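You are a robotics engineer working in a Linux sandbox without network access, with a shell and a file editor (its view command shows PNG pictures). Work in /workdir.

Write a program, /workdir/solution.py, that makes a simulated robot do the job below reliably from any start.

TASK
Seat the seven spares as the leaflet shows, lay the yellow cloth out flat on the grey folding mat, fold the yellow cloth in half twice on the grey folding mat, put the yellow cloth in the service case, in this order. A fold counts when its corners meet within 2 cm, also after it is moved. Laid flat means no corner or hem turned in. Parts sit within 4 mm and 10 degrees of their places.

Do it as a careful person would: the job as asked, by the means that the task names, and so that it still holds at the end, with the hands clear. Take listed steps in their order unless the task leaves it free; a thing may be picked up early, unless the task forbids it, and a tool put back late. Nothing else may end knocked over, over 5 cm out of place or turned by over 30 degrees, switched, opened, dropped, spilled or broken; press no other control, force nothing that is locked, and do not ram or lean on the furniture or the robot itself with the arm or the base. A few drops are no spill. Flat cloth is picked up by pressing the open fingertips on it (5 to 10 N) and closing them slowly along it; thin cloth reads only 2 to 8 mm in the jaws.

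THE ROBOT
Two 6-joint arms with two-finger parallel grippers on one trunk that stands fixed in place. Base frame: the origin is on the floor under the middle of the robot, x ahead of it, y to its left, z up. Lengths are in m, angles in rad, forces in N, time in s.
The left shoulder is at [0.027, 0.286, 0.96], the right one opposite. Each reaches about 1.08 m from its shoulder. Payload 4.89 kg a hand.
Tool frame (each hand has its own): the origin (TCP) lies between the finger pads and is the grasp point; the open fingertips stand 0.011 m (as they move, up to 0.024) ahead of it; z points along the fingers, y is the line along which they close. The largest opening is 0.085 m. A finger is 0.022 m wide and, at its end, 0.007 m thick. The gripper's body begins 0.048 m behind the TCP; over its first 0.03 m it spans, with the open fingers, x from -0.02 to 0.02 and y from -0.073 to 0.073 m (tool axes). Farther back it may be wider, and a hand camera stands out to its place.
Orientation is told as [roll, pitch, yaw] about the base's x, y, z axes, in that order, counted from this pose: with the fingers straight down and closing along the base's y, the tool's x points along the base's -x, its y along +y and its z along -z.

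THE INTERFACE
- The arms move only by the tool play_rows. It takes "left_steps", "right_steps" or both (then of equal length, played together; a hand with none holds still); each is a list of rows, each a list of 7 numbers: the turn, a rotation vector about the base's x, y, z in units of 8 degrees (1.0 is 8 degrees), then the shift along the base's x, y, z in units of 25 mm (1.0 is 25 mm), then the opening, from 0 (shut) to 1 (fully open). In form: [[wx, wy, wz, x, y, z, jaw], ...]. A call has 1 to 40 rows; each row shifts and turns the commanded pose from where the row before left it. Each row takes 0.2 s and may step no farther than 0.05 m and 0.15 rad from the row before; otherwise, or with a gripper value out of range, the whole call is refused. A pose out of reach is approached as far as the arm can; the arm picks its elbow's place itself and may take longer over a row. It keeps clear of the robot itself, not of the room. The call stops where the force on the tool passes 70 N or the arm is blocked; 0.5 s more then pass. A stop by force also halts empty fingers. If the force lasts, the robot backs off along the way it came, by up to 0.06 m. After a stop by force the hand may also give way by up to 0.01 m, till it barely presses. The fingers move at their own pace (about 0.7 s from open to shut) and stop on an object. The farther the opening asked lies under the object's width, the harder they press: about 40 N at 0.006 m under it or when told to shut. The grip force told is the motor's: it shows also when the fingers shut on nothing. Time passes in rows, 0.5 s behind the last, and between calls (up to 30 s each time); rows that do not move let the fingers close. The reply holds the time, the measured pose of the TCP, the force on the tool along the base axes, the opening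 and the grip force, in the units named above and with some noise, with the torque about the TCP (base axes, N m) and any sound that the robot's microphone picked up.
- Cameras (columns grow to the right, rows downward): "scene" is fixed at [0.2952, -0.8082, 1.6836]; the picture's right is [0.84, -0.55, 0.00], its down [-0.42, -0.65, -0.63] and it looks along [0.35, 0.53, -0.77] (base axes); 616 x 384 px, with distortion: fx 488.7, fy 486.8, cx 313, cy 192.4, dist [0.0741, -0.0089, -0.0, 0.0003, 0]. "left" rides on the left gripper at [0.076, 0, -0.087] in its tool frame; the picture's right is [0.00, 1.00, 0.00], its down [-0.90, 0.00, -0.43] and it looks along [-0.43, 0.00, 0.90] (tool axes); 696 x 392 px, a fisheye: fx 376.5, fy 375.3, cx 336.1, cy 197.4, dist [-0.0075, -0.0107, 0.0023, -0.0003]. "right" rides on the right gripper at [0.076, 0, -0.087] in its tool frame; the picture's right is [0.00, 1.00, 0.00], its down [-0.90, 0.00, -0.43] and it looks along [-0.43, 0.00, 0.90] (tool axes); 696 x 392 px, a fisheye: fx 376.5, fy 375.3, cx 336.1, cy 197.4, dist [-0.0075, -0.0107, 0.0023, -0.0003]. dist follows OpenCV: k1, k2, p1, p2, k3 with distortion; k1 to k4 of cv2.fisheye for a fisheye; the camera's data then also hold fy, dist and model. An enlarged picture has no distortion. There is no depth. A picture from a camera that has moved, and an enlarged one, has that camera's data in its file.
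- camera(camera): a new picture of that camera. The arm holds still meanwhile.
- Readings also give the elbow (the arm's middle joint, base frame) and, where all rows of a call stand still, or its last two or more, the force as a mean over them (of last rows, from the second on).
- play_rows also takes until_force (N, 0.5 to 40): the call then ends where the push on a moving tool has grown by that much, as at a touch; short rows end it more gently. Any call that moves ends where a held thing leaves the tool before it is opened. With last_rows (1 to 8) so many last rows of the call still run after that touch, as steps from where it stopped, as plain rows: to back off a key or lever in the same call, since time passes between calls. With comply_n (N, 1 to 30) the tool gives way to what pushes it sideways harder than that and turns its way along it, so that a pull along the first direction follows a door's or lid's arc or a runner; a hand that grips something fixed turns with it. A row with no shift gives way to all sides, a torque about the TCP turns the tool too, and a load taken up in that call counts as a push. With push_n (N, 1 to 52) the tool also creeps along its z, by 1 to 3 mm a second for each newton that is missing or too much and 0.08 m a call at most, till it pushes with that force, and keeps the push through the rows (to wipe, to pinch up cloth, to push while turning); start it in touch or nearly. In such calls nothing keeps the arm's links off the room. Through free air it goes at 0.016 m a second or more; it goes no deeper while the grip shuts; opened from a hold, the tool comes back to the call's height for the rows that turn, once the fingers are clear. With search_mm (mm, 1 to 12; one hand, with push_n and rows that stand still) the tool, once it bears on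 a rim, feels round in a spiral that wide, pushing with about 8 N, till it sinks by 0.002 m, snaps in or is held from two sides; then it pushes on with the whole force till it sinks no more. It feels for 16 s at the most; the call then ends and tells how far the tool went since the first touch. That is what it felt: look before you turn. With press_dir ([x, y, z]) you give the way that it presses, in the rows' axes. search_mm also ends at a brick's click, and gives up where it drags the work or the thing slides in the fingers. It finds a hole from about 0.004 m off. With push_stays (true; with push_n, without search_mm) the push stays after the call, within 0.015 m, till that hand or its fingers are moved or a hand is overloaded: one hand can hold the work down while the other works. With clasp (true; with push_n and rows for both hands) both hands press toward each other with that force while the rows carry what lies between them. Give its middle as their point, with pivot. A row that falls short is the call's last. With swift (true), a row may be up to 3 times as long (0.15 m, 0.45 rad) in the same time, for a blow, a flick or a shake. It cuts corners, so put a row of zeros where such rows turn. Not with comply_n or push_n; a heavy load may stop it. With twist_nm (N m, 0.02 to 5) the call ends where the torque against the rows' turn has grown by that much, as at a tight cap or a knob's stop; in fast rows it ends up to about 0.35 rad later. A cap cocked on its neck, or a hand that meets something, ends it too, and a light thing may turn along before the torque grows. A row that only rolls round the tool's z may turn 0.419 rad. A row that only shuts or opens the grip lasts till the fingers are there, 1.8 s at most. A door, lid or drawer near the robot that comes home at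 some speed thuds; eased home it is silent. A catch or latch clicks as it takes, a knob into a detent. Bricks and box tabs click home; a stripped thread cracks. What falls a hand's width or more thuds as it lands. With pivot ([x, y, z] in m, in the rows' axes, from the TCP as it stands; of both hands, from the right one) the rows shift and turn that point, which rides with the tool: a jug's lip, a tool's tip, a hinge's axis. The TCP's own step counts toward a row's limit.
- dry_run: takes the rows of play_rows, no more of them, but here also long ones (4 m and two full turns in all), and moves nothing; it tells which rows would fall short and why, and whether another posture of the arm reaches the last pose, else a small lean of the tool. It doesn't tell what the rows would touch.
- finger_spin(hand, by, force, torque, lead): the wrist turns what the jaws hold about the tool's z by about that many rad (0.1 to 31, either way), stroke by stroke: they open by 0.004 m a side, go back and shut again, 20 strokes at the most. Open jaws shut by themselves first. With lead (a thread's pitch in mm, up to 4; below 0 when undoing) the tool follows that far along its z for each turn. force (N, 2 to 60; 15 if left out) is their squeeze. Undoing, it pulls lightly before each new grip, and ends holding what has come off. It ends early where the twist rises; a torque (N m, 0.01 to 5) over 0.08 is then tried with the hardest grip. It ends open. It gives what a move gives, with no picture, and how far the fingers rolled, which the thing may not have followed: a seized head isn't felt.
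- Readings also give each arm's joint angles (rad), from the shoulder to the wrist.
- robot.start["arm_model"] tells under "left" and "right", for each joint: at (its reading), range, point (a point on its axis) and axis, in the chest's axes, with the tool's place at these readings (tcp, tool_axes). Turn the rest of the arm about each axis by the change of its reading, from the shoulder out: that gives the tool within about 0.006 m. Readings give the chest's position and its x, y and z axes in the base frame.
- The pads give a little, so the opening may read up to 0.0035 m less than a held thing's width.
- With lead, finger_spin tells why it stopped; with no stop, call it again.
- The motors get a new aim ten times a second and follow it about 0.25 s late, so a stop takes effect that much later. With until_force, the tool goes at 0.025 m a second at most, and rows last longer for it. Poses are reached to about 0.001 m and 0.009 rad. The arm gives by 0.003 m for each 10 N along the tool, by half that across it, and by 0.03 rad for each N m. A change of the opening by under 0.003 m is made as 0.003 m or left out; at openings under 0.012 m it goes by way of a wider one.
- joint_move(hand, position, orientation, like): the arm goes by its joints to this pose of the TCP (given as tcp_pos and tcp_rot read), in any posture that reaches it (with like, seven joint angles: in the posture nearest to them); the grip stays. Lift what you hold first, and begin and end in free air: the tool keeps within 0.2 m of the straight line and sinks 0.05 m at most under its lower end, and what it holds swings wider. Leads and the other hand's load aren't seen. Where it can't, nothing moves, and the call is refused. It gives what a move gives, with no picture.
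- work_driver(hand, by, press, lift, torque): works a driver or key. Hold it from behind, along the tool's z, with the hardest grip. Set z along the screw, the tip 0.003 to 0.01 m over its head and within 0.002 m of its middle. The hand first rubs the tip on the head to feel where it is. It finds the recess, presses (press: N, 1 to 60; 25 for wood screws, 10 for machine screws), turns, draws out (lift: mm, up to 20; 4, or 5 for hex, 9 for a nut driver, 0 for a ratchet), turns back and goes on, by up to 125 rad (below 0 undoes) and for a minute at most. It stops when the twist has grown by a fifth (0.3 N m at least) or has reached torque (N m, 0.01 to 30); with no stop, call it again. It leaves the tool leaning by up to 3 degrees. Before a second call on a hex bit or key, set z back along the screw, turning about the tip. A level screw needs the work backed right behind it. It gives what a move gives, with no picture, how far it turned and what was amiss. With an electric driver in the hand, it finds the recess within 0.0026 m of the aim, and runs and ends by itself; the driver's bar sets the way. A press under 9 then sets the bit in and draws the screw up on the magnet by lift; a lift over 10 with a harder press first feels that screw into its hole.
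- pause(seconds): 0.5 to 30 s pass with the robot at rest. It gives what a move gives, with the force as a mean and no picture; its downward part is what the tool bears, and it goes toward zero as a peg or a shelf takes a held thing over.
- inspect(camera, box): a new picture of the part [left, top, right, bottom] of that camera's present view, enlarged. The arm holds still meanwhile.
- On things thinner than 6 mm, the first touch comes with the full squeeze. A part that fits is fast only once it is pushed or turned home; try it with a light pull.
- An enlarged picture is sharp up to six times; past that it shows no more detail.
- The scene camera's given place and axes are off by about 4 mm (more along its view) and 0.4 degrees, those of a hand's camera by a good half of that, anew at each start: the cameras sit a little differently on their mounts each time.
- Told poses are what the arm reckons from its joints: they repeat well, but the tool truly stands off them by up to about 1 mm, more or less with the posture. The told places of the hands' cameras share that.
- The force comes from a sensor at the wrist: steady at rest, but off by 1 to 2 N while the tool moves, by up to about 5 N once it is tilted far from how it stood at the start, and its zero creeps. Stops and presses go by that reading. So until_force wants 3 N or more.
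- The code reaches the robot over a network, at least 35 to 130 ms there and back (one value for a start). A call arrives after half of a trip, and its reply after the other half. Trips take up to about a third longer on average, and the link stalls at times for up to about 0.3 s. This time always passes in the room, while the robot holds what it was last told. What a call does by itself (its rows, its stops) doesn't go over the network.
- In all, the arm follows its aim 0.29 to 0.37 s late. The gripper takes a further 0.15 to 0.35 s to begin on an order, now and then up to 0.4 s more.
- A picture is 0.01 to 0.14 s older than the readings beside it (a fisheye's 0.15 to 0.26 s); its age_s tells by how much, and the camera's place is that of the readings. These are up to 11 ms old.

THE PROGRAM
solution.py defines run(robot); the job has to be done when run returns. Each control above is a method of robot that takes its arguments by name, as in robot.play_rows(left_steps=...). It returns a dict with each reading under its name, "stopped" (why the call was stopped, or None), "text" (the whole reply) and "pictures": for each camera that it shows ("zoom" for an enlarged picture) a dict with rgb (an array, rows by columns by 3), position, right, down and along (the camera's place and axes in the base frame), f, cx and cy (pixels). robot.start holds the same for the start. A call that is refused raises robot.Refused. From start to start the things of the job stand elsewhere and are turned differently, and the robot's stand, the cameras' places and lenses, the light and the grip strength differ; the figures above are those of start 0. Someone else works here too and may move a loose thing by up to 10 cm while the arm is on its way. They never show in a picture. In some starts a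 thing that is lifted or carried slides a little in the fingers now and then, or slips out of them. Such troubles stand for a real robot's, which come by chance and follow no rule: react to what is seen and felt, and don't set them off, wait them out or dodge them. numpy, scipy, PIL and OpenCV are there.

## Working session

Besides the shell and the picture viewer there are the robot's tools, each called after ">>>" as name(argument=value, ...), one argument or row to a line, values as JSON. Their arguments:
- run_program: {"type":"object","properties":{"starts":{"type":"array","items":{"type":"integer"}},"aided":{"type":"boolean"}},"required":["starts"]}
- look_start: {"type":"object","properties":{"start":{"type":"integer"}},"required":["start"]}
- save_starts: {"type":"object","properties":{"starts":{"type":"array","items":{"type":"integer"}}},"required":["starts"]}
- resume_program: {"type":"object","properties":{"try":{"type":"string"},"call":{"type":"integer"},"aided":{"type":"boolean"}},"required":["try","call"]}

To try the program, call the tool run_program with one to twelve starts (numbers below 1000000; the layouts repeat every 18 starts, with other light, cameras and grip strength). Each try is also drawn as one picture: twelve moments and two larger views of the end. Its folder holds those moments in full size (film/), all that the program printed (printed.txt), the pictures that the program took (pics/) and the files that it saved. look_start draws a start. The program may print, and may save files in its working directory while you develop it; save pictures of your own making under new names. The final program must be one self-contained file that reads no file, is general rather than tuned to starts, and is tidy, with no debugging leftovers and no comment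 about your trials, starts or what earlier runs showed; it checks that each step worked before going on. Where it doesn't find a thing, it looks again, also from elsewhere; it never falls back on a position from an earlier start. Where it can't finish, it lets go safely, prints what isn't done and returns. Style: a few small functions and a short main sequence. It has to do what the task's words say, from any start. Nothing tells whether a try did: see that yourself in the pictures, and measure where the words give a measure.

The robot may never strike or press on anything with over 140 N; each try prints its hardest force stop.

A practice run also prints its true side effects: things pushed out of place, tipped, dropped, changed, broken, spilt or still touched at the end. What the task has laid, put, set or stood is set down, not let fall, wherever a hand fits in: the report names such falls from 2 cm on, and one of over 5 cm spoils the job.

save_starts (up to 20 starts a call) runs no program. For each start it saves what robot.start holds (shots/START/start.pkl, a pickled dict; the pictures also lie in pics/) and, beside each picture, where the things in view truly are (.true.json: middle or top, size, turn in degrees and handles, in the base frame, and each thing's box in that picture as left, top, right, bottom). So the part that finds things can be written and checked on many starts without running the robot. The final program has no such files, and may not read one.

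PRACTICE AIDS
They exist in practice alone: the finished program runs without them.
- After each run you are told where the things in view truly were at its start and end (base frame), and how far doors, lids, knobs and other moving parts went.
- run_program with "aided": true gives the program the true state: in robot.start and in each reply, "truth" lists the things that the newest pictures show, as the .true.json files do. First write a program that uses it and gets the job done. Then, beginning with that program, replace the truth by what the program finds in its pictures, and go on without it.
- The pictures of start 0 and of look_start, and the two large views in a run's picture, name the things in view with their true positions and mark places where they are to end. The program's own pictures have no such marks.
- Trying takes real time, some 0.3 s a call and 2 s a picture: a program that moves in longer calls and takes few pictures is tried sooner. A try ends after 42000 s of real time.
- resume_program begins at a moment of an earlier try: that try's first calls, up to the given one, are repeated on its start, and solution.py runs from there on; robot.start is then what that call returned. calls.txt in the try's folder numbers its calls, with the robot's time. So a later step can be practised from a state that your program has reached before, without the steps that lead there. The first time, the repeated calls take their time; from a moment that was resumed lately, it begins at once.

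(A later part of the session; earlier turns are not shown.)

```bash
cd /workdir; cat src/a_base.py src/b_see.py
```

```text
"""Pack the service case: seat the seven spares, then flatten the cloth, fold it twice and stow it."""
from collections import namedtuple
from itertools import chain, permutations
from types import SimpleNamespace

import cv2
import numpy as np
from scipy.ndimage import gaussian_filter1d, maximum_filter1d
from scipy.optimize import least_squares
from scipy.spatial.transform import Rotation
import pickle, time  #D
T0 = time.time()  #D
np.set_printoptions(precision=4, suppress=True, linewidth=200)  #D
def log(*a):  #D
    with open('log.txt', 'a') as f: print(*a, file=f)  #D

HANDS = ('left', 'right')
ARM_ROOT = {'left': np.array([0.06, 0.42, 0.96]), 'right': np.array([0.06, -0.42, 0.96])}
OPEN = 0.085
TABLE = 0.74


class Unfinished(Exception):
    """A step of the job could not be done."""


# ---------------------------------------------------------------- geometry

def wrap(angle, period=360):
    return (angle + period / 2) % period - period / 2


def heading(v):
    return np.degrees(np.arctan2(v[1], v[0]))


def along(degrees):
    return np.array([np.cos(np.radians(degrees)), np.sin(np.radians(degrees))])


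def norm(v):
    return np.linalg.norm(v, axis=-1)


def unit(v):
    return np.asarray(v, float) / (norm(v)[..., None] + 1e-12)


def turned(points, degrees):
    c, s = along(degrees)
    return np.asarray(points, float) @ np.array([[c, s], [-s, c]])


def placed(points, pose):
    """Points given in the frame of a thing at pose (x, y, turn), in the base frame."""
    return pose[:2] + turned(points, pose[2])


def local(points, pose):
    """The reverse of placed."""
    return turned(np.asarray(points)[..., :2] - pose[:2], -pose[2])


def axes(yaw, pitch=0, roll=0):
    """Tool axes; pitch swings the fingers forward and roll to the left, as seen at that yaw."""
    return Rotation.from_euler('xyz', [roll, -pitch, yaw], degrees=True).as_matrix() @ np.diag([-1, 1, -1])


def tip_ahead(opening):
    return np.interp(opening, [0, 0.02, 0.04, 0.06, OPEN], [0.0245, 0.024, 0.022, 0.0185, 0.011])


def reaches(hand, point, yaw, pitch=0, roll=0):
    """Whether the upper arm and forearm can span the way to the wrist in this pose."""
    fingers = axes(yaw, pitch, roll)[:, 2]
    wrist = point - 0.2421 * fingers - ARM_ROOT[hand]
    offset = np.degrees(np.arcsin(min(1, 0.134 / norm(wrist[:2]))))
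    ahead = np.r_[along(heading(wrist) + (offset if hand == 'left' else -offset)), 0]
    link = unit(np.cross(fingers, [-ahead[1], ahead[0], 0]))
    span = wrist - 0.1 * link * np.sign(link @ ahead)
    return np.hypot(span @ ahead, span[2]) < 0.797


def lean(hand, point, yaw, level=False):
    """The least (pitch, roll) that brings a point within reach; level keeps both fingertips equally high."""
    way = along(heading(point - ARM_ROOT[hand]) - yaw)
    if level:
        way = np.array([np.sign(way[0]), 0])
    return way * next((tilt for tilt in range(50) if reaches(hand, point, yaw, *way * tilt)), 50)


# ---------------------------------------------------------------- the robot

class Arms:
    """Moves and looks. A goal holds any of: p (place), by (shift), yaw, tilt (pitch, roll), w (opening)."""

    def __init__(self, robot):
        self.robot, self.reading = robot, robot.start
        if 'left_tcp_pos' not in self.reading: self.reading = robot.pause(seconds=0.5)  #D
        self.jaw = {hand: OPEN for hand in HANDS}
        self.jaw = {h: min(OPEN, self.width(h)) if self.width(h) > 0.012 else 0. for h in HANDS}  #D
        self.lens = {hand: robot.camera(camera=hand)['pictures'][hand] for hand in HANDS}
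        self.mount = {hand: np.zeros(6) for hand in HANDS}
        self.n = 2; self.truth = None  #D

    def pos(self, hand):
        return np.array(self.reading[hand + '_tcp_pos'])

    def angles(self, hand):
        roll, pitch, yaw = np.degrees(self.reading[hand + '_tcp_rot'])
        middle = -35 if hand == 'left' else 35
        return np.array([middle + wrap(yaw - middle), -pitch, roll])

    def width(self, hand):
        return self.reading[hand + '_width']

    def say(s, tag, *hs):  #D
        for h in hs: log('%3d %4.0fs(%4.0f) %-8s %-5s p=%s a=%s w=%.4f F=%s g=%.0f' % (s.n, s.reading['clock'], time.time() - T0, tag, h, s.pos(h), s.angles(h).round(), s.width(h), np.array(s.reading[h + '_ft_force']), s.reading[h + '_finger_force']))  #D
    def thing(s, name):  #D
        return [t for t in s.truth or [] if name in t['name']]  #D
    def rows(self, legs, step):
        """Rows for the legs, each a dict of goals by hand, and where they end."""
        now = {hand: np.r_[self.pos(hand), self.angles(hand), self.jaw[hand]]
               for hand in HANDS if any(hand in leg for leg in legs)}
        rows = {hand: [] for hand in now}
        for leg in legs:
            then = {}
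            for hand, old in now.items():
                goal = leg.get(hand, {})
                point = goal.get('p', old[:3]) + np.array(goal.get('by', (0, 0, 0)))
                yaw = goal.get('yaw', old[3])
                tilt = goal.get('tilt', lean(hand, point, yaw) if 'p' in goal else old[4:6])
                then[hand] = np.r_[point, yaw, tilt, goal.get('w', old[6])]
            count = leg.get('n') or int(max(max(norm((then[h] - now[h])[:3]) / leg.get('step', step),
                                                norm((then[h] - now[h])[3:6]) / 7.5) for h in now)) + 1
            for hand in now:
                path = np.linspace(now[hand], then[hand], count + 1)
                for a, b in zip(path, path[1:]):
                    turn = Rotation.from_matrix(axes(*b[3:6]) @ axes(*a[3:6]).T).as_rotvec(degrees=True)
                    opening = b[6] if 'n' in leg else then[hand][6]
                    rows[hand].append(np.r_[turn / 8, (b - a)[:3] / 0.025, np.clip(opening / OPEN, 0, 1)].tolist())
            now = then
        return rows, now

    def move(self, *legs, step=0.045, **options):
        """Play the legs; tells whether every hand got to its goal."""
        rows, end = self.rows(legs, step)
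        for first in range(0, len(next(iter(rows.values()))), 40):
            steps = {hand + '_steps': rows[hand][first:first + 40] for hand in rows}
            self.reading = self.robot.play_rows(**steps, **options)
            self.n += 1  #D
            if self.reading['stopped']:
                if 'as much as was asked' not in self.reading['stopped']: log('  STOPPED', self.n, self.reading['stopped'])  #D
                break
        self.jaw.update({hand: end[hand][6] for hand in end})
        for h in end:  #D
            if norm(end[h][:3] - self.pos(h)) > 0.008 and not options: log('  SHORT', self.n, h, end[h], self.pos(h), self.angles(h), [l for l in self.reading['text'].split('\n') if not l.startswith(('left_', 'right_', 'chest', 'clock'))])  #D
        if 'sound' in self.reading['text'] or 'hear' in self.reading['text']: log('  SOUND', self.n, [l for l in self.reading['text'].split('\n') if 'sound' in l or 'hear' in l])  #D
        return not self.reading['stopped'] and all(norm(end[hand][:3] - self.pos(hand)) < 0.006 for hand in end)

    def go(self, hand, *goals, **options):
        return self.move(*[{hand: goal} for goal in goals], **options)

    def park(self, hand):
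        """Lift a hand and draw it back to its own side."""
        here = self.pos(hand)
        self.go(hand, dict(p=[*here[:2], max(here[2], TABLE + 0.2)]),
                dict(p=[0.38, 0.58 if hand == 'left' else -0.58, TABLE + 0.42], yaw=0))

    def look(self, hand, at=None, radius=None):
        """A still picture from a hand: its whole view, or enlarged round a point."""
        self.reading = self.robot.pause(seconds=0.5)
        if at is None:
            reply = self.robot.camera(camera=hand)
            self.n += 2; self.truth = reply.get('truth')  #D
            return trued(reply['pictures'][hand], self.mount[hand])
        frame = axes(*self.angles(hand))
        right, down, ahead = np.array([[0, 1, 0], [-0.9, 0, -0.43], [-0.43, 0, 0.9]]) @ frame.T
        view = dict(self.lens[hand], position=self.pos(hand) + frame @ [0.076, 0, -0.087],
                    right=right, down=down, along=ahead)
        rim = project(view, [np.add(at, [*radius * along(a), 0]) for a in range(0, 360, 30)])
        low = np.clip(rim.min(0), 0, [636, 332])
        high = np.clip(rim.max(0), low + 60, [696, 392])
        reply = self.robot.inspect(camera=hand, box=[int(v) for v in (*low, *high)])
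        self.n += 2; self.truth = reply.get('truth')  #D
        return trued(reply['pictures']['zoom'], self.mount[hand])

    def view(self, hand, at, radius, height, yaw=0, pitch=0, back=0.03):
        """Bring a hand as nearly over a point as it reaches, height above the table, and look at the point."""
        point = np.r_[at[:2] - along(yaw) * (back + height * np.tan(np.radians(pitch))), TABLE + height]
        while not reaches(hand, point, yaw, *lean(hand, point, yaw).clip(-10, 10) + [pitch, 0]):
            point[:2] -= 0.005 * unit(point[:2] - ARM_ROOT[hand][:2])
        tilt = (pitch, 0) if reaches(hand, point, yaw, pitch) else lean(hand, point, yaw).clip(-10, 10) + [pitch, 0]
        here = self.pos(hand)
        rise = [dict(p=[*here[:2], min(point[2], TABLE + 0.16)])] if here[2] < min(point[2], TABLE + 0.14) - 0.005 else []
        self.go(hand, *rise, dict(p=point, yaw=yaw, tilt=tilt))
        return self.look(hand, at, radius)


# ---------------------------------------------------------------- pictures

def trued(pic, mount):
    """The picture with its camera's place and axes corrected by mount (a turn and a shift)."""
    frame = np.array([pic['right'], pic['down'], pic['along']]).T
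    right, down, ahead = (frame @ Rotation.from_rotvec(mount[:3]).as_matrix()).T
    return dict(pic, right=right, down=down, along=ahead, position=pic['position'] + frame @ mount[3:])


def project(pic, points):
    frame = np.array([pic['right'], pic['down'], pic['along']]).T
    x, y, z = np.moveaxis((np.asarray(points, float) - pic['position']) @ frame, -1, 0)
    if pic.get('model') == 'fisheye':
        r = np.hypot(x, y) + 1e-12
        angle = np.arctan2(r, z)
        scale = angle * np.polyval([*pic['dist'][::-1], 1], angle ** 2) / r
    else:
        scale = 1 / np.maximum(z, 1e-6)
    return np.stack([pic['cx'] + pic['f'] * x * scale, pic['cy'] + pic.get('fy', pic['f']) * y * scale], -1)


def unproject(pic, pixel, z):
    """Where the ray through a pixel of an enlarged picture meets height z."""
    ray = (pixel - [pic['cx'], pic['cy']]) / pic['f'] @ np.array([pic['right'], pic['down']]) + pic['along']
    return pic['position'] + ray * (z - pic['position'][2]) / ray[2]


def sample(pic, places, z):
    """The colours at a grid of places (x, y) at height z, NaN where unseen."""
    u, v = np.moveaxis(project(pic, np.dstack([places, np.full(places.shape[:2], z)])), -1, 0).astype(np.float32)
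    return cv2.remap(pic['rgb'].astype(np.float32), u, v, cv2.INTER_LINEAR, borderValue=(np.nan,) * 3)


def grid(mid, half, px):
    """Places px apart round mid: rows along x, columns along y."""
    n = round(half / px)
    return mid[:2] + np.dstack(np.mgrid[-n:n + 1, -n:n + 1]) * px


def blur(image, sigma):
    return cv2.GaussianBlur(image, (0, 0), sigma)


def paint(image, colour):
    """How surely each pixel has a colour, from 0 to 1."""
    red, green, blue = np.moveaxis(np.log(image + 12), -1, 0)
    a, b = red - green, blue - green
    grey = (0.2 - abs(a), 0.2 - abs(b), (a + b) / 2 + 0.13)
    margins = {'green': (-0.05 - a, -0.04 - b, a + 0.7), 'red': (a - 1.1,), 'blue': (-0.5 - a, b - 0.05),
               'orange': (a - 0.08, 1 - a, -0.35 - b), 'brown': (a - 0.05, -0.25 - b),
               'amber': (a - 0.05, 0.6 - a, -0.85 - b), 'yellow': (a + 0.02, 0.45 - a, -0.6 - b),
               'pale': (0.18 - abs(a), b + 0.45, green - 5), 'grey': grey, 'dark': (*grey, 5.2 - green),
               'white': ((green - 5.22) / 6, 0.25 - abs(a)), 'black': ((4.5 - np.maximum(red, green)) / 18,)}[colour]
    return np.nan_to_num(np.clip(0.5 + 12 * np.min(margins, 0), 0, 1))


def edges(image):
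    """Edge directions as complex numbers of twice their angle, about 1 long on a clear edge."""
    dx, dy = np.nan_to_num(np.gradient(np.atleast_3d(blur(np.log(image + 25), 1)), axis=(0, 1)))
    field = ((dx + 1j * dy) ** 2).sum(-1)
    return field / (2.5 * blur(abs(field), 3) + 0.002)


def foam_only(image):
    """One channel in which the foam's top stands out from both the dark walls and the orange floors of its pockets."""
    shade = image[..., 2:] - 0.55 * image[..., :1]
    return 100 * np.clip(shade / np.median(np.r_[shade[shade > 8], 25]), 0.4, 1.3)


def circle(radius, x=0, y=0):
    """Outlines are given in mm and kept as rows of (x, y, normal) in m."""
    out = along(np.arange(0, 360, 7.5)).T
    return np.c_[([x, y] + radius * out) / 1000, out]


def stroke(a, b):
    dx, dy = unit(np.subtract(b, a))
    count = int(np.clip(norm(np.subtract(b, a)) / 2.5, 2, 14))
    return np.c_[np.linspace(a, b, count + 2)[1:-1] / 1000, np.tile([dy, -dx], (count, 1))]


def box(dx, dy, x=0, y=0):
    corners = np.array([[dx, dy], [-dx, dy], [-dx, -dy], [dx, -dy]]) + [x, y]
    return np.vstack([stroke(a, b) for a, b in zip(corners, np.roll(corners, -1, 0))])


def match(pics, marks, mid, reach, px, turns=(0,), floor=TABLE):
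    """Scores for every turn and place near mid. A mark is (mm above floor, outline, 'edge', 'rim' or colour, weight)."""
    pad = int(max(norm(shape[:, :2]).max() for _, shape, _, _ in marks) / px) + 2
    half = round(reach / px)
    size = 2 * half + 1
    score, seen = np.zeros((len(turns), size, size), np.float32), np.zeros((size, size))
    for pic in pics:
        maps = {z: sample(pic, grid(mid, (half + pad) * px, px), floor + z / 1000) for z in {mark[0] for mark in marks}}
        fields = {}
        for z, shape, cue, weight in marks:
            if (z, cue) not in fields:
                image = foam_only(maps[z]) if cue == 'rim' else maps[z]
                fields[z, cue] = edges(image) if cue in ('edge', 'rim') else paint(image, cue)
            field = fields[z, cue]
            for k, turn in enumerate(turns):
                cells = np.rint(turned(shape[:, :2], turn) / px).astype(int) + pad
                ways = (turned(shape[:, 2:], turn) @ [1, -1j]) ** 2 if np.iscomplexobj(field) else np.ones(len(shape))
                for (i, j), way in zip(cells, (ways * weight / len(shape)).tolist()):
                    score[k] += (field[i:i + size, j:j + size] * way).real
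        seen += ~np.isnan(maps[z][pad:-pad, pad:-pad, 0])
    return score / np.maximum(seen, min(2, len(pics))) / sum(max(mark[3], 0) for mark in marks)


def locate(pics, marks, mid, reach, px, turns=(0,), floor=TABLE):
    """The best score near mid and its pose (x, y, turn)."""
    score = match(pics, marks, mid, reach, px, turns, floor)
    k, i, j = np.unravel_index(score.argmax(), score.shape)
    return score.max(), np.r_[mid[:2] + (np.array([i, j]) - round(reach / px)) * px, turns[k]]


def calibrate(pics, landmarks, pose, px):
    """How a camera truly sits on its hand, from a thing's landmarks (mark, place on it) in several views."""
    sightings = []
    for pic in pics:
        for mark, spot in landmarks:
            score, at = locate([pic], [mark], placed(spot, pose), 50 * px, px, (pose[2],))
            z = TABLE + mark[0] / 1000
            if score > 0.3:
                sightings.append((pic, project(pic, [*at[:2], z]), z, spot))

    def misses(x):
        seen = [unproject(trued(pic, x[:6]), pixel, z)[:2] - placed(spot, x[6:]) for pic, pixel, z, spot in sightings]
        return np.r_[np.ravel(seen) / 0.0003, x[:3] / 0.004, x[3:6] / 0.0025]

    fit = least_squares(misses, np.r_[np.zeros(6), pose], loss='soft_l1', x_scale='jac')
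    log('   calib', len(sightings), np.degrees(fit.x[:3]), fit.x[3:6] * 1000, fit.x[6:], np.median(abs(fit.fun)) * 0.3)  #D
    return fit.x[:6], fit.x[6:]
```

```bash
cd /workdir; cat src/c_spares.py
```

```text
# ---------------------------------------------------------------- finding the mat, the case and the spares

# Per spare, in m: radius, height, width between the pads, height of the fingertips over its foot.
SPARES = {'filter': (0.012, 0.049, 0.024, 0.027), 'grease': (0.020, 0.045, 0.040, 0.024),
          'oil': (0.015, 0.085, 0.030, 0.030), 'shock': (0.010, 0.061, 0.016, 0.034),
          'relay': (0.019, 0.044, 0.028, 0.024), 'cup': (0.015, 0.043, 0.014, 0.026)}
# Its bands from foot to top, in mm: from, to, radius, colour.
BANDS = {'filter': [(0, 8, 12, 'black'), (8, 41, 11.5, 'amber'), (41, 49, 12, 'black')],
         'grease': [(0, 34, 19.7, 'white'), (34, 45, 20, 'black')],
         'oil': [(0, 20, 15, 'white'), (20, 46, 15, 'red'), (46, 55, 13, 'white'), (61, 70, 8.4, 'red')],
         'shock': [(0, 28, 8, 'black'), (33, 45, 8, 'black'), (55, 61, 6, 'white')],
         'relay': [(0, 7, 14, 'black'), (7, 44, 13.5, 'orange')],
         'cup': [(0, 26, 13.5, 'blue'), (26, 38, 8.3, 'brown')]}
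LOOKS = {
    ('filter', 'upright'): [(45, circle(12), 'edge', 2), (49, circle(7), 'dark', 1), (25, circle(9), 'green', -1),
                            (49, circle(17), 'dark', -0.4), (49, circle(4), 'pale', -1)],
    ('grease', 'upright'): [(40, circle(20), 'edge', 1.5), (45, circle(16), 'grey', 1), (45, circle(4), 'pale', 0.5),
                            (20, circle(16), 'green', -1), (45, circle(16), 'pale', -0.7)],
    ('oil', 'upright'): [(48, circle(15), 'edge', 1), (67, circle(8.4), 'edge', 1), (70, circle(6), 'red', 1),
                         (53, circle(12.5), 'pale', 0.6), (20, circle(11), 'green', -1)],
    ('shock', 'upright'): [(58, circle(6), 'edge', 2), (61, circle(3.5), 'pale', 1), (61, circle(9), 'pale', -0.7),
                           (20, circle(5), 'green', -1), (20, circle(6), 'brown', -1), (20, circle(6), 'blue', -1)],
    ('relay', 'upright'): [(43, box(13.4, 13.4), 'edge', 2), (44, box(10, 10), 'orange', 1),
                           (22, circle(10), 'green', -1), (30, circle(28), 'orange', -0.4)],
    ('cup', 'upright'): [(19, circle(14), 'edge', 1), (43, circle(4.3), 'edge', 0.5), (19, circle(12), 'blue', 1.2),
                         (37, circle(5), 'blue', -0.6), (37, circle(5), 'green', -1)],
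    ('grease', 'inverted'): [(42, circle(19.7), 'edge', 2), (45, circle(15), 'pale', 1), (45, circle(5), 'dark', -1)],
    ('relay', 'inverted'): [(42, box(14, 14), 'edge', 2), (44, box(10, 10), 'dark', 1), (44, box(18, 18), 'dark', -1)]}


def lying_looks(name):
    """Marks of a spare on its side, about its middle, with its top toward +x."""
    axis, middle = max(band[2] for band in BANDS[name]), SPARES[name][1] * 500
    marks = []
    for a, b, r, colour in BANDS[name]:
        a, b, top = a - middle, b - middle, axis + 0.95 * r
        sides = [np.vstack([stroke((a, y), (b, y)) for y in (-out, out)]) for out in (r, r + 5)]
        ends = np.vstack([stroke((x, -0.6 * r), (x, 0.6 * r)) for x in (a, b)])
        marks += [(top if name == 'relay' else axis, sides[0], 'edge', (b - a) / 25), (top, ends, 'edge', 0.7),
                  (top, box(0.35 * (b - a), 0.55 * r, (a + b) / 2), colour, 1), (axis, sides[1], colour, -0.4)]
    return marks


LOOKS.update({(name, 'lying'): lying_looks(name) for name in SPARES})
LOOKS['cup', 'lying'][0] = (14, stroke((-19, -14), (-19, 14)), 'blue', 1)
LOOKS['cup', 'lying'] += [(14, box(17, 18, -8), 'blue', -1)]
LOOKS['grease', 'lying'] += [(38, box(3, 14, 17), 'white', -1), (38, box(14, 12, -6), 'white', 1)]
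# The leaflet's order, with each pocket's place on the case (mm) and its outline.
POCKETS = [('filter', (122.5, -62), circle(13.4)), ('grease', (119.5, 0), circle(21.4)),
           ('oil', (122.5, 62), circle(16.4)), ('shock', (64.5, -24), circle(9.4)),
           ('relay', (64.5, 23), box(15.4, 15.4)), ('cup', (66.5, -69), circle(16.4)), ('cup', (66.5, 69), circle(16.4))]
FOAM = [(19, shape + np.r_[spot, 0, 0] / 1000, 'rim', 1) for _, spot, shape in POCKETS]
CASE = [(22, box(152, 96), 'edge', 2), (10, box(70, 70, -59), 'orange', 1),
        (19, stroke((94, -80), (94, 80)), 'dark', 1), (0, box(175, 119), 'orange', -1)]
MAT = [(2, box(178, 178), 'edge', 1), (2, box(165, 165), 'grey', 1), (2, box(165, 165), 'green', -0.5),
       (0, box(190, 190), 'green', 0.5)]
LEAFLET = [(0, stroke((0, -210), (0, 210)), 'edge', 1), (10, stroke((4, -205), (4, 205)), 'pale', 1),
           (0, stroke((-12, -200), (-12, 200)), 'pale', -0.7), (0, stroke((-12, -200), (-12, 200)), 'green', 0.5),
           *[(10, stroke((4, y - 8), (4, y + 8)), 'pale', 0.2 if abs(y) < 210 else -0.3) for y in (-220, -200, 200, 220)]]
MAT_TOP, CASE_FLOOR, FOAM_TOP = TABLE + 0.002, TABLE + 0.004, TABLE + 0.019
Spare = namedtuple('Spare', 'name pose state floor sure', defaults=('upright', TABLE, True))


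def search(arms, hand, marks, name, near=None):
    """Find a large thing from high up, from elsewhere if the first view does not show it."""
    side = 1 if hand == 'left' else -1
    for x, y in (0.42, 0.25), (0.6, 0.2), (0.5, 0.45), (0.55, 0.02):
        arms.go(hand, dict(p=[x, side * y, TABLE + 0.46], yaw=0))
        mid, reach = (np.array([x + 0.2, side * y]), 0.45) if near is None else (near, 0.2)
        score, pose = locate([arms.look(hand)], marks, mid, reach, 0.003, range(-30, 31, 3))
        log('   search', name, score, pose)  #D
        if score > 0.6:
            return pose
    raise Unfinished(f'the {name} was not found')


def find_mat(arms):
    """Find the mat and calibrate the left camera on its corners."""
    mat = search(arms, 'left', MAT, 'folding mat')
    pics = [arms.view('left', np.r_[mat[:2], MAT_TOP], 0.27, height, yaw, back=0.06)
            for height, yaw in ((0.36, 0), (0.36, 90), (0.22, 90), (0.22, -90), (0.36, -90))]
    _, mat = locate(pics, MAT[:1], mat, 0.015, 0.001, mat[2] + np.arange(-3, 3.1, 0.5))
    corners = [((2, np.vstack([stroke((-15 * a, 0), (-70 * a, 0)), stroke((0, -15 * b), (0, -70 * b))]), 'edge', 1),
                0.1775 * np.array([a, b])) for a in (1, -1) for b in (1, -1)]
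    arms.mount['left'], mat = calibrate(pics, corners, mat, 0.0004)
    log('   mat', mat, [t['top'] for t in arms.thing('mat')])  #D
    return mat


def pocket(k, case):
    return np.r_[placed(np.divide(POCKETS[k][1], 1000), case), case[2]]


def foam_view(arms, case, height=0.17, yaw=0):
    return arms.view('right', np.r_[placed([0.094, 0], case), FOAM_TOP], 0.12, height, yaw, back=0)


def sight_case(pic, case, filled=0):
    """The case's pose from its rim and empty pockets, or None if they are not about where they were."""
    marks = FOAM[filled:] + [(24, box(152, 96), 'edge', 1)]
    score, rough = locate([pic], marks, case, 0.03, 0.0008, case[2] + np.arange(-6, 6.1, 1))
    _, pose = locate([pic], marks, rough, 0.003, 0.00025, rough[2] + np.arange(-1.2, 1.3, 0.2))
    log('   case', round(score, 2), pose)  #D
    return pose if score > 0.4 else None


def find_case(arms, filled=0, case=None):
    """The case's pose; it is searched for if it is not where it last stood."""
    for yaw in 0, -90, 90, 0:
        rough = search(arms, 'right', CASE, 'service case') if case is None else case
        case = sight_case(foam_view(arms, rough, yaw=yaw), rough, filled)
        if case is not None:
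            return case
    raise Unfinished('the pockets of the case were not found')


def calibrate_on_case(arms, case):
    pics = [foam_view(arms, case, height, yaw) for height, yaw in ((0.14, 0), (0.14, -90), (0.28, -90), (0.28, 90), (0.14, 90))]
    landmarks = [((19, shape, 'rim', 1), np.divide(spot, 1000)) for _, spot, shape in POCKETS]
    arms.mount['right'], case = calibrate(pics, landmarks, case, 0.0002)
    return case


def floor_at(places, scene):
    """The height of what a spare would lie on."""
    x, y = np.moveaxis(local(places, scene.case), -1, 0)
    in_case, on_mat = (abs(x) < 0.152) & (abs(y) < 0.096), abs(local(places, scene.mat)).max(-1) < 0.178
    return np.select([in_case & (x > 0.035), in_case, on_mat], [FOAM_TOP, CASE_FLOOR, MAT_TOP], TABLE)


def off_limits(places, scene):
    """Where no loose spare can be: the leaflet, which has pictures of them, and the pockets already filled."""
    x, y = np.moveaxis(local(places, scene.leaflet), -1, 0)
    filled = [norm(places - pocket(k, scene.case)[:2]) < 0.012 for k in range(scene.filled)]
    return np.any([(x > -0.008) & (abs(y) < 0.228 + np.clip(x, 0, 0.06)), *filled], 0)


def turns_of(name, state, step):
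    return np.arange(0, 360 if state == 'lying' else 90 if name == 'relay' else 1, step)


def spot_spares(arms, scene, mid, names, fallen=False):
    """Likely places of the named spares, best first, from three views round mid; fallen also seeks toppled ones."""
    pics = [arms.view('right', np.r_[mid + [dx, dy], TABLE], 0.27, 0.38, yaw, 5)
            for dx, dy, yaw in ((0.04, 0.05, 55), (-0.04, 0, 0), (0.04, -0.02, -55))]
    pickle.dump((pics, mid, scene.case, names, arms.truth), open('fs_%03d.pkl' % arms.n, 'wb'))  #D
    half, px = (0.27, 0.0015) if fallen else (0.36, 0.0012)
    places = grid(mid, half, px)
    floors = floor_at(places, scene)
    on_table = match(pics, [(0, circle(30), 'green', 1)], mid, half, px)[0] > 0.3
    free = (on_table | fallen & (floors > TABLE)) & ~off_limits(places, scene)
    scores = {name: np.max([match(pics, marks, mid, half, px, turns_of(*kind, 15), floor).max(0) * (abs(floors - floor) < 0.01)
                            for kind, marks in LOOKS.items() if kind[0] == name and (fallen or kind[1] == 'upright')
                            for floor in (TABLE, FOAM_TOP)[:1 + fallen]], 0) for name in set(names)}
    found, names = [], list(names)
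    while names:
        name = max(names, key=lambda name: (scores[name] * free).max())
        best = np.unravel_index((scores[name] * free).argmax(), free.shape)
        log('   spare', name, scores[name][best].round(2), places[best])  #D
        if (scores[name] * free)[best] > (0.3 if fallen else 0.4):
            found.append(Spare(name, np.r_[places[best], 0]))
            free &= norm(places - places[best]) > 0.025
        names.remove(name)
    return found


def filter_heading(pics, pose, floor):
    """Where a lying filter's top points: only at its foot a groove dims the end of the yellow paper."""
    strip = placed(np.dstack(np.meshgrid(np.arange(-0.021, 0.021, 0.0001), np.linspace(-0.003, 0.003, 20))), pose)
    vote = 0
    for pic in pics:
        yellow = np.nan_to_num(sample(pic, strip, floor + 0.0235).mean(0) @ [1, 0, -1])
        paper = yellow[yellow >= 0.3 * np.median(yellow)]
        vote += paper[-10:-2].mean() / paper[-30:-15].mean() - paper[2:10].mean() / paper[15:30].mean()
    log('   filter vote', vote)  #D
    return pose[2] + 180 * (vote < 0)


def examine(arms, scene, name, at):
    """The named spare near a point, exactly, from two close views; None if it is not there."""
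    for _ in range(2):
        pics = [arms.view('right', np.r_[at[:2], TABLE + 0.03], 0.075, 0.17, yaw, back=0) for yaw in (-50, 50)]
        under = float(floor_at(at[:2], scene))
        fits = [(*locate(pics, marks, at, 0.03, 0.001, turns_of(*kind, 10), floor), kind, floor) for kind, marks in LOOKS.items()
                for floor in {under, min(under, CASE_FLOOR) if kind[1] == 'upright' else under}]
        score, pose, kind, floor = max(fits, key=lambda fit: fit[0] + 0.12 * (fit[2][0] == name))
        log('   examine', arms.n, name, pose, floor, ['%s %s %.2f' % (*f[2], f[0]) for f in sorted(fits, key=lambda f: -f[0])[:3]], [((t['centre'][:2] - pose[:2]) * 1000, t['tilt']) for t in arms.thing(name) if norm(t['centre'][:2] - pose[:2]) < 0.04])  #D
        if kind[0] != name or score < 0.4 or off_limits(pose[:2], scene):
            return None
        if norm(pose[:2] - at[:2]) < 0.015 and floor_at(pose[:2], scene) == under:
            break
        at = pose
    turns = pose[2] + np.arange(-7.5, 7.6, 1.5) if len(turns_of(*kind, 10)) > 1 else (0,)
    _, pose = locate(pics, LOOKS[kind], pose, 0.002, 0.00025, turns, floor)
    if kind[1] != 'upright': pickle.dump((pics, name, kind, pose, floor, arms.truth), open('ex_%03d.pkl' % arms.n, 'wb'))  #D
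    if kind == ('filter', 'lying'):
        pose[2] = filter_heading(pics, pose, floor)
    return Spare(name, pose, kind[1], floor, score > 0.55 or floor == TABLE)


def tries_at(at, failures):
    return sum(norm(at[:2] - failure[:2]) < 0.008 for failure in failures)


def find_spare(arms, scene, name, guesses, failures):
    """A spare at a guessed place or wherever it has got to, but not where three attempts have failed."""
    areas = [guess[:2] for guess in guesses[:1]]
    areas += list(placed([[0.03, -0.23], [0.03, 0.1], [0.03, -0.5], [0.28, -0.3], [0.03, 0.4]], scene.case))
    wider = (spare.pose for mid in areas for spare in spot_spares(arms, scene, mid, [name] * 4, fallen=True))
    for at in chain(guesses, wider):
        spare = tries_at(at, failures) < 3 and examine(arms, scene, name, at)
        if spare and tries_at(spare.pose, failures) < 3:
            return spare
    raise Unfinished(f'the {name} was not found')


# ---------------------------------------------------------------- seating the spares

DROP = []  #D
def grip_height(name, floor):
    return floor + SPARES[name][3] + tip_ahead(SPARES[name][2])


def obstacles(scene):
    """Points (x, y, z) on the case's walls, the leaflet and the other spares."""
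    walls = [np.linspace((x, -0.094), (x, 0.094), 40) for x in (-0.15, 0.035, 0.15)]
    walls += [np.linspace((-0.15, y), (0.15, y), 60) for y in (-0.094, 0.094)]
    points = [(*at, TABLE + 0.024) for at in placed(np.vstack(walls), scene.case)]
    points += [(*placed([0.36 * z, y], scene.leaflet), TABLE + z) for z in (0.03, 0.08, 0.14) for y in np.linspace(-0.22, 0.22, 45)]
    seated = [Spare(POCKETS[k][0], pocket(k, scene.case), floor=CASE_FLOOR) for k in range(scene.filled)]
    for name, pose, _, floor, _ in scene.loose + seated:
        radius, height = SPARES[name][:2]
        for r, z in (radius, min(height, 0.024 if name == 'cup' else 0.058)), (0.008, height):
            points += [(*pose[:2] + r * along(a), floor + z) for a in range(0, 360, 20)]
    return np.array(points)


def clearance(at, yaw, opening, tips, scene):
    """The least room round the open hand with its fingertips at height tips, up to 2 cm."""
    points = obstacles(scene)
    points = points[points[:, 2] > tips]
    x, y = abs(local(points, np.r_[at[:2], yaw])).T
    up = points[:, 2] - tips
    out = np.minimum(0.073, opening / 2 + np.interp(up, [0, 0.02, 0.04, 0.06], [0.008, 0.011, 0.026, 0.05]))
    return np.maximum(x - np.interp(up, [0.025, 0.04], [0.012, 0.02]), y - out).min(initial=0.02)


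def best_yaw(spare, gap, scene):
    """The hand's yaw with the most room round a standing spare."""
    _, _, width, tips = SPARES[spare.name]
    yaws = wrap(spare.pose[2], 90) + np.array([-90, 0, 90]) if spare.name == 'relay' else np.arange(-90, 91, 10)
    return max(yaws[abs(yaws) < 105],
               key=lambda yaw: clearance(spare.pose, yaw, width + gap, spare.floor + tips - 0.003, scene) - 2e-5 * abs(yaw))


def holds(arms, name):
    return abs(arms.width('right') - SPARES[name][2]) < 0.0045


def let_go(arms, gap=0.01):
    arms.go('right', dict(w=min(OPEN, arms.width('right') + gap)))
    arms.go('right', dict(by=[0, 0, 0.09]), step=0.02)


def lower(arms, at, z, **goal):
    """Lower the right hand until it feels something; gives how far over z that is."""
    arms.go('right', dict(p=[*at, z - 0.011], **goal), step=0.002, until_force=4)
    return arms.pos('right')[2] - z


def pick(arms, spare, scene):
    """Grip a standing spare, checking on the way down that it is still there; tells whether it is in the hand."""
    name, pose, _, floor, _ = spare
    _, height, width, _ = SPARES[name]
    arms.go('right', dict(p=[*pose[:2], TABLE + 0.15], yaw=best_yaw(spare, 0.018, scene), w=width + 0.018),
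            dict(p=[*pose[:2], floor + min(height, 0.055) + 0.03]), step=0.03)
    pic = arms.look('right', np.r_[pose[:2], floor + 0.04], 0.04)
    still_there, _ = locate([pic], LOOKS[name, 'upright'], pose, 0.004, 0.0004, (pose[2],), floor)
    log('   still %.2f' % still_there)  #D
    if still_there > 0.15 and arms.go('right', dict(p=[*pose[:2], grip_height(name, floor)]), step=0.005, until_force=5):
        arms.go('right', dict(w=width - 0.012))
        arms.say('grip', 'right')  #D
        if holds(arms, name):
            return True
    let_go(arms)
    return False


def carry(arms, to, yaw, scene, radius, below):
    """Carry a spare that ends below under the hand over a point, as low as may be; tells whether it is still held."""
    start, points, width = arms.pos('right')[:2], obstacles(scene), arms.width('right')

    def needed(via):
        path = np.vstack([np.linspace(start, via, 40), np.linspace(via, to, 40)])
        gap = norm(points[:, None, :2] - path).min(1)
        return max([TABLE + 0.024 + below, *points[gap < radius + 0.006, 2] + below,
                    *points[gap < width / 2 + 0.03, 2] + tip_ahead(width)]) + 0.012

    via = min([(start + to) / 2 + r * along(a) for r in (0, 0.04, 0.08) for a in range(90, 271, 45)], key=needed)
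    z = needed(via)
    log('   carry foot %.3f' % (z - below - TABLE), via - (start + to) / 2)  #D
    for goal in dict(p=[*start, z]), dict(p=[*via, z], yaw=yaw), dict(p=[*to, z]):
        if not arms.go('right', goal, step=0.022) and arms.reading['stopped'] or arms.width('right') < arms.jaw['right'] + 0.004:
            arms.say('LOST', 'right')  #D
            return False
        if DROP and scene.filled not in DROP and np.random.default_rng(arms.n + int(start[0] * 1e5)).random() < (0.3 if goal['p'][0] == start[0] else 1):  #D
            DROP.append(scene.filled); arms.go('right', dict(by=[*(to - via) * 0.6 * (arms.n % 3 > 0) * ('yaw' in goal), 0.005], tilt=(25, 10))); arms.go('right', dict(w=0.07)); arms.go('right', dict(by=[0, 0, 0.03], tilt=(0, 0))); return False  #D
    return True


def load(arms):
    """The force and torque on the right hand, at rest."""
    readings = [arms.robot.pause(seconds=0.5) for _ in range(2)]
    arms.n += 2  #D
    return np.mean([[r['right_mean force'], r['right_wrist_torque']] for r in readings], 0)


def insert(arms, name, at):
    """Lower the held spare into its pocket. Where it lands on the rim, the wrist's torque tells on which side."""
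    z = grip_height(name, CASE_FLOOR)
    spots = at + np.array([r * along(a) for r, n in ((0, 1), (0.0017, 6), (0.0034, 12)) for a in np.arange(n) * 360 / n])
    odds = -norm(spots - at) / 0.002
    for _ in range(5):
        spot = spots[odds.argmax()]
        arms.go('right', dict(p=[*spot, z + 0.024]), step=0.015)
        free = load(arms)
        high = lower(arms, spot, z)
        arms.say('down %.1f' % (high * 1000), 'right')  #D
        if high > 0.003 and holds(arms, name):
            arms.move({'right': {}, 'n': 6}, push_n=7, push_stays=True)
            force, torque = load(arms) - free
            contact = (np.array([-torque[1], torque[0]]) - (z - CASE_FLOOR) * force[:2]) / max(force[2], 5)
            arms.say('push %.1f' % ((arms.pos('right')[2] - z) * 1000), 'right'); log('     lever', contact * 1000)  #D
            if name == 'filter' or norm(contact) < 0.004:
                arms.move({'right': {}, 'n': 6}, push_n=25)
                arms.say('firm %.1f' % ((arms.pos('right')[2] - z) * 1000), 'right')  #D
            odds -= 10 * (norm(spots - spot) < 0.001) + (spots - spot) @ contact / (norm(spots - spot) + 0.001) / 0.005
        if not holds(arms, name) or arms.pos('right')[2] - z < 0.0095:
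            return holds(arms, name)
    return False


def press_home(arms, name, at):
    """Press a spare to the floor of its pocket with the shut fingers; tells whether its top ends at the right height."""
    z = CASE_FLOOR + SPARES[name][1] + tip_ahead(0)
    arms.go('right', dict(p=[*at, z + 0.035], w=0), dict(p=[*at, z + 0.016]), step=0.015)
    high = lower(arms, at, z)
    for force in 20, 35, 50:
        arms.say('top %.1f' % (high * 1000), 'right')  #D
        if high > 0.0015:
            arms.move({'right': {}, 'n': 8}, push_n=force)
            arms.go('right', dict(p=[*at, z + high + 0.003]))
            high = lower(arms, at, z)
        else: break  #D
    arms.go('right', dict(by=[0, 0, 0.06]), step=0.02)
    return -0.008 < high < 0.003


def seat(arms, spare, scene):
    """Bring a standing spare into the next pocket; tells whether it sits. If it will not go in, it is put back."""
    name, target = spare.name, pocket(scene.filled, scene.case)
    if norm(spare.pose[:2] - target[:2]) < 0.003 and spare.floor == CASE_FLOOR:
        return press_home(arms, name, target[:2])
    if not pick(arms, spare, scene):
        return False
    home_yaw, yaw = arms.angles('right')[0], best_yaw(Spare(name, target, floor=CASE_FLOOR), 0.01, scene)
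    size = SPARES[name][0], grip_height(name, 0)
    inserted = carry(arms, target[:2], yaw, scene, *size) and insert(arms, name, target[:2])
    if not inserted and holds(arms, name) and carry(arms, spare.pose[:2], home_yaw, scene, *size):
        lower(arms, spare.pose[:2], grip_height(name, spare.floor))
    let_go(arms)
    return inserted and press_home(arms, name, target[:2])


def fetch(arms, spare, scene, bench, tries):
    """Lay a fallen spare along the bench, a free spot of the mat; tells whether the grip found it."""
    name, pose, state, floor, _ = spare
    height, across = SPARES[name][1], max(band[2] for band in BANDS[name]) / 500
    tips = floor + (0.003 if state == 'lying' else height - 0.018)
    grips = [(placed([x * height, 0], pose), 0, across + 0.014) for x in (0, -0.2, 0.2, -0.45, 0.45)]
    if height < 0.07:
        length = height if state == 'lying' else across
        grips[3:3] = [(placed([0, y], pose), 90, length + 0.014) for y in (0, -0.008, 0.008)]
    grips.sort(key=lambda grip: -min(0.002, clearance(grip[0], pose[2] + grip[1], grip[2], tips + 0.003, scene)))
    at, turn, opening = grips[2 * tries]
    arms.go('right', dict(p=[*at, TABLE + 0.15], yaw=wrap(pose[2] + turn + 25, 180) - 25, w=opening), dict(p=[*at, tips + 0.06]))
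    arms.go('right', dict(p=[*at, tips + tip_ahead(opening - 0.02)]), step=0.004, until_force=5)
    z = arms.pos('right')[2] - floor
    arms.go('right', dict(w=0))
    arms.say('fetch', 'right')  #D
    gripped = arms.width('right') > 0.006
    if gripped and carry(arms, bench[:2], bench[2] + turn, scene, height / 2 + norm(at - pose[:2]), z):
        arms.go('right', dict(p=[*bench[:2], MAT_TOP + z + 0.02]), step=0.02)
        lower(arms, bench[:2], MAT_TOP + z)
    let_go(arms, 0.016)
    return gripped


def roll_over(arms, spare, yaw):
    """Turn a spare on the bench by a quarter turn: an inverted one onto its side, a lying one onto its foot."""
    name, pose, state, _, _ = spare
    radius, height, _, _ = SPARES[name]
    if state == 'lying':
        yaw, ahead, before, after = 35 + wrap(pose[2] - 35), 0.034 - height / 2, max(0.026, radius + 0.008), 0.034
    else:
        ahead, before, after = 0.012, 0.036, radius + 0.012
    at = placed([ahead, 0], np.r_[pose[:2], yaw])
    arms.go('right', dict(p=[*at, TABLE + 0.12], yaw=yaw, w=2 * radius + 0.02), dict(tilt=(-50, 0)),
            dict(p=[*at, MAT_TOP + before + 0.04], tilt=(-50, 0)))
    arms.go('right', dict(p=[*at, MAT_TOP + before], tilt=(-50, 0)), step=0.004, until_force=5)
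    arms.go('right', dict(w=0))
    arms.say('roll', 'right')  #D
    arms.go('right', dict(by=[0, 0, 0.025]), dict(p=[*at, MAT_TOP + after + 0.018], tilt=(40, 0)), step=0.015)
    lower(arms, at, MAT_TOP + after, tilt=(40, 0))
    arms.say('rolled', 'right')  #D
    let_go(arms, 0.03)
    arms.go('right', dict(p=[*at, TABLE + 0.15]))


def seat_next(arms, scene):
    """Seat the leaflet's next spare; if it has fallen over, it is first stood up on the mat."""
    names = [name for name, _, _ in POCKETS[scene.filled:]]
    bench = placed([-0.07, -0.055], scene.mat)
    bench = np.r_[bench, heading(bench - ARM_ROOT['right'][:2]) - 95]
    guesses, failures, stale = [], [], all(other.name != names[0] for other in scene.loose)
    for attempt in range(18):
        if stale:
            scene.loose, stale = spot_spares(arms, scene, placed([0.03, -0.23], scene.case), names), False
        spare = find_spare(arms, scene, names[0], guesses + [other.pose for other in scene.loose if other.name == names[0]], failures)
        scene.loose = [other for other in scene.loose if norm(other.pose[:2] - spare.pose[:2]) > 0.02]
        period = 180 if spare.state == 'lying' else 90 if spare.name == 'relay' else 1
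        if spare.state == 'upright':
            sits = seat(arms, spare, scene)
            log('SEAT', scene.filled, spare.name, attempt, sits)  #D
            guesses, stale, scene.filled = [arms.pos('right')], True, scene.filled + sits
            scene.case = find_case(arms, scene.filled, scene.case)
            if sits:
                return
            failures += [spare.pose] * (1 if spare.sure else 2)
            continue
        if norm(spare.pose[:2] - bench[:2]) < 0.04 and abs(wrap(spare.pose[2] - bench[2], period)) < 11:
            roll_over(arms, spare, bench[2])
        elif not fetch(arms, spare, scene, bench, tries_at(spare.pose, failures)):
            failures += [spare.pose] * (1 if spare.sure else 2)
        guesses = [arms.pos('right')]
    raise Unfinished(f'the {names[0]} could not be seated')


def survey(arms):
    """Find the mat, the leaflet and the case, and calibrate both hand cameras on them."""
    arms.move({hand: dict(by=[0, 0, TABLE + 0.46 - arms.pos(hand)[2]]) for hand in HANDS})
    arms.park('right')
    mat = find_mat(arms)
    arms.park('left')
    case = calibrate_on_case(arms, find_case(arms))
    leaflet = search(arms, 'right', LEAFLET, 'leaflet', placed([0.36, 0.03], case))
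    return SimpleNamespace(mat=mat, leaflet=leaflet, case=case, loose=[], filled=0)
```

```bash
cd /workdir; cat src/d_see.py
```

```text
# ---------------------------------------------------------------- seeing the cloth

CLOTH, CLOTH_TOP = 0.273, MAT_TOP + 0.002
SIDE = {'left': 1, 'right': -1}
Tip = namedtuple('Tip', 'at out flaw index', defaults=(0, 0))
Cloth = namedtuple('Cloth', 'outline area tips pic')


def cross(a, b):
    return a[..., 0] * b[..., 1] - a[..., 1] * b[..., 0]


def fit_line(points):
    """A point on the best line, its direction from the first point to the last, and the largest miss."""
    middle = points.mean(0)
    way = np.linalg.svd(points - middle, full_matrices=False)[2][0]
    return middle, way * np.sign(way @ (points[-1] - points[0])), abs(cross(points - middle, way)).max()


def meet(a, b):
    return a[0] + a[1] * cross(b[0] - a[0], b[1]) / (cross(a[1], b[1]) + 1e-9)


def tips_of(outline):
    """The outline's sharp turns; the flaw tells how unlike a true corner each one looks."""
    before, after = outline - np.roll(outline, 12, 0), np.roll(outline, -12, 0) - outline
    turn = np.arctan2(cross(before, after), (before * after).sum(1))
    tips = []
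    for i in np.flatnonzero((turn > 0.6) & (turn == maximum_filter1d(turn, 25, mode='wrap'))):
        a, b = (fit_line(outline.take(i + way * np.arange(4, 24), 0, mode='wrap')) for way in (-1, 1))
        angle = np.degrees(np.arccos(np.clip(a[1] @ b[1], -1, 1)))
        flaw = max(0, (angle - 98) / 10, (75 - angle) / 40) + norm(meet(a, b) - outline[i]) / 0.004 + max(a[2], b[2]) / 0.003
        tips.append(Tip(outline[i], -unit(a[1] + b[1]), min(flaw, 9), i))
    return tips


def beside(cloth, tip, way):
    """The hem next to a tip, onward (1) or back (-1) along the outline: a pinch at a corner would leave it curled."""
    points = cloth.outline.take(tip.index + way * np.arange(65), 0, mode='wrap')
    return Tip(points[48], turned(fit_line(points[32:][::way])[1], -90), tip.flaw + fit_line(points[6:])[2] / 0.003, tip.index)


def trace(pic, mid, half, scene, px=0.0006):
    """The largest yellow patch near mid, with its outline anticlockwise in 1 mm steps; None if there is none."""
    places = grid(mid, half, px)
    mask = (paint(blur(sample(pic, places, CLOTH_TOP), 1), 'yellow') > 0.5) & ~off_limits(places, scene)
    _, patches = cv2.connectedComponents(cv2.morphologyEx(np.uint8(mask), cv2.MORPH_CLOSE, np.ones((5, 5))))
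    sizes = np.bincount(patches[mask], minlength=1)
    if sizes.max() * px ** 2 < 0.005:
        return None
    border = cv2.findContours(np.uint8(patches == sizes.argmax()), cv2.RETR_EXTERNAL, cv2.CHAIN_APPROX_NONE)[0][0][:, 0]
    points = gaussian_filter1d(places[border[:, 1], border[:, 0]], 1, axis=0, mode='wrap')
    area = cross(points, np.roll(points, -1, 0)).sum() / 2
    points = points[::int(np.sign(area))]
    way = np.r_[0, norm(np.diff(points, axis=0)).cumsum()]
    outline = np.c_[tuple(np.interp(np.arange(0, way[-1], 0.001), way, part) for part in points.T)]
    return Cloth(outline, abs(area) / CLOTH ** 2, tips_of(outline), pic)


def stand_by(arms, hand, scene):
    """Take an empty hand out of the other's way."""
    here, spot = arms.pos(hand), np.r_[np.maximum(scene.mat[:2] + [-0.15, SIDE[hand] * 0.38], [0.42, -1]), TABLE + 0.26]
    if norm(here - spot) > 0.02:
        arms.go(hand, dict(p=[*here[:2], max(here[2], TABLE + 0.2)]), dict(p=spot, yaw=0))


def see_cloth(arms, scene, at, hand='left', radius=0.24):
    """The cloth from above, the view centred on it; None if it is not near at."""
    for _ in range(3):
        arms.jaw[hand] = OPEN
        cloth = trace(arms.view(hand, np.r_[at[:2], CLOTH_TOP], radius, 0.16 + radius, back=0.33 * radius), at, radius + 0.04, scene)
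        if cloth is None:
            return None
        middle = (cloth.outline.min(0) + cloth.outline.max(0)) / 2
        pixels = project(cloth.pic, np.c_[cloth.outline, np.full(len(cloth.outline), CLOTH_TOP)])
        if pixels.min() > 8 and (pixels < np.subtract(cloth.pic['rgb'].shape[1::-1], 8)).all() and norm(middle - at[:2]) < 0.09:
            break
        at = middle
    draw(arms, cloth, middle, hand)  #D
    return cloth


def find_cloth(arms, scene, at):
    """The cloth near at or anywhere else on the table."""
    places = [at, *placed([[0, 0.28], [0, 0], [0.15, 0.3], [0, -0.3], [0, -0.6], [0, 0.55]], scene.mat)]
    for place in places:
        hand = 'left' if place[1] > scene.mat[1] - 0.2 else 'right'
        stand_by(arms, HANDS[hand == 'left'], scene)
        cloth = see_cloth(arms, scene, place, hand)
        if cloth:
            return cloth
    raise Unfinished('the cloth was not found')


def corners_of(cloth):
    """Where the cloth's four sides would meet: near right, far right, far left, near left."""
    centre, _, turn = cv2.minAreaRect(np.float32(cloth.outline))
    sides = []
    for way in wrap(turn, 90) + np.array([180, -90, 0, 90]):
        out, across = local(cloth.outline, np.r_[centre, way]).T
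        on_side = np.flatnonzero((out > 0) & (abs(across) < 0.7 * abs(across).max()))
        sides.append(fit_line(cloth.outline[on_side]))
    return np.array([meet(a, b) for a, b in zip(sides, sides[1:] + sides[:1])])


def corner_tips(cloth):
    corners = corners_of(cloth)
    return [Tip(at, unit(unit(at - a) + unit(at - b))) for a, at, b in zip(np.roll(corners, 1, 0), corners, np.roll(corners, -1, 0))]


def seams(cloth, px=0.0006):
    """Places inside the outline where an edge that lies on top shows as a line."""
    places = grid(cloth.outline.mean(0), 0.18, px)
    inside = cv2.fillPoly(np.zeros(places.shape[:2], np.uint8), [np.int32((cloth.outline - places[0, 0])[:, ::-1] / px)], 1)
    depth = cv2.distanceTransform(inside, cv2.DIST_L2, 3) * px
    shade, core = np.log(np.nan_to_num(sample(cloth.pic, places, CLOTH_TOP)[..., :2].mean(-1)) + 10), np.float32(depth > 0.003)
    shade, lines = core * (shade - blur(core * shade, 8) / (blur(core, 8) + 1e-6)), 0
    for turn in range(0, 180, 15):
        u, v = np.moveaxis(turned(np.dstack(np.mgrid[-20:21, -20:21]), turn), -1, 0)
        bell = np.exp(-(u / 10) ** 2 - (v / 1.7) ** 2)
        step, ridge = v * bell, (v ** 2 - np.average(v ** 2, weights=bell)) * bell
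        lines = np.maximum(lines, np.hypot(*[cv2.filter2D(shade, -1, kernel / abs(kernel).sum()) for kernel in (step, ridge)]))
    return places[(depth > 0.006) & (lines > 3.5 * np.median(lines[depth > 0.006]))]


def flaws(cloth, limit=0.012):
    """The corners and stretches of hem that are turned in; each one's flaw tells how far in it reaches."""
    corners, points = corners_of(cloth), np.vstack([cloth.outline, seams(cloth)])
    outs = turned(unit(np.roll(corners, -1, 0) - corners), -90)
    depths = ((corners - points[:, None]) * outs).sum(-1)
    size = depths.min(1) * (1 + (np.arange(len(points)) < len(cloth.outline))) * (depths.min(1) < 0.06)
    found = []
    while size.max() > limit:
        k = size.argmax()
        sides = depths[k] < depths[k].min() + 0.025
        found.append(Tip(points[k] + depths[k, sides] @ outs[sides], unit(outs[sides].sum(0)), size[k] * np.sqrt(sides.sum())))
        size[norm(points - points[k]) < 0.05] = 0
    log('   flaws', [(t.at.round(3).tolist(), round(heading(t.out)), round(t.flaw * 1000)) for t in found], 'sides', sides_of(corners).round(4), 'diag', norm(corners[:2] - corners[2:]).round(3))  #D
    return found


def sides_of(corners):
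    return norm(corners - np.roll(corners, -1, 0))


def edge_near(arms, hand, at, out):
    """Where the cloth ends on the way out through a point, from close by; None if no edge is there any more."""
    pic = arms.look(hand, np.r_[at, CLOTH_TOP], 0.04)
    steps = np.dstack(np.mgrid[-0.025:0.02:0.0004, -0.011:0.011:0.0004])
    image = np.nan_to_num(blur(sample(pic, placed(steps, np.r_[at, heading(out)]), CLOTH_TOP), 1))
    yellow = paint(image, 'yellow') > 0.5
    covered = (yellow & (image[..., 0] > 0.45 * np.percentile(yellow * image[..., 0], 90))).mean(1) > 0.1
    ends = np.flatnonzero(covered[:-1] & ~covered[1:])
    log('   edge', hand, (steps[ends, 0, 0] * 1000).round(1))  #D
    return at + steps[ends[0], 0, 0] * out if len(ends) else None


def draw(arms, cloth, mid, tag):  #D
    im = np.nan_to_num(sample(cloth.pic, grid(mid, 0.21, 0.0006), CLOTH_TOP)).astype(np.uint8)[..., ::-1].copy()  #D
    cr = lambda p: tuple(int(v) for v in ((np.asarray(p)[:2] - mid[:2]) / 0.0006 + 350)[::-1])  #D
    for t in cloth.tips: cv2.circle(im, cr(t.at), 9, (255, 0, 0), 2); cv2.putText(im, '%.1f' % t.flaw, cr(t.at + 0.02 * t.out - [-0.005, 0.015]), 0, 1, (255, 255, 255), 3)  #D
    tr = (arms.thing('yellow cloth') or [None])[0]  #D
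    for c in tr['own_corners'] if tr else []: cv2.circle(im, cr(c), 7, (0, 0, 255), -1); cv2.putText(im, '%d' % round((c[2] - 0.743) * 1000), cr(np.add(c, [0.008, 0.005, 0])), 0, 0.9, (0, 0, 255), 2)  #D
    cv2.imwrite('sv_%03d_%s.jpg' % (arms.n, tag), im); pickle.dump((cloth.pic, tr, mid), open('sv_%03d_%s.pkl' % (arms.n, tag), 'wb'))  #D
    log('   cloth', arms.n, tag, 'area %.2f' % cloth.area, tr and tr['lies_open'], tr and tr['own_corners'])  #D
```

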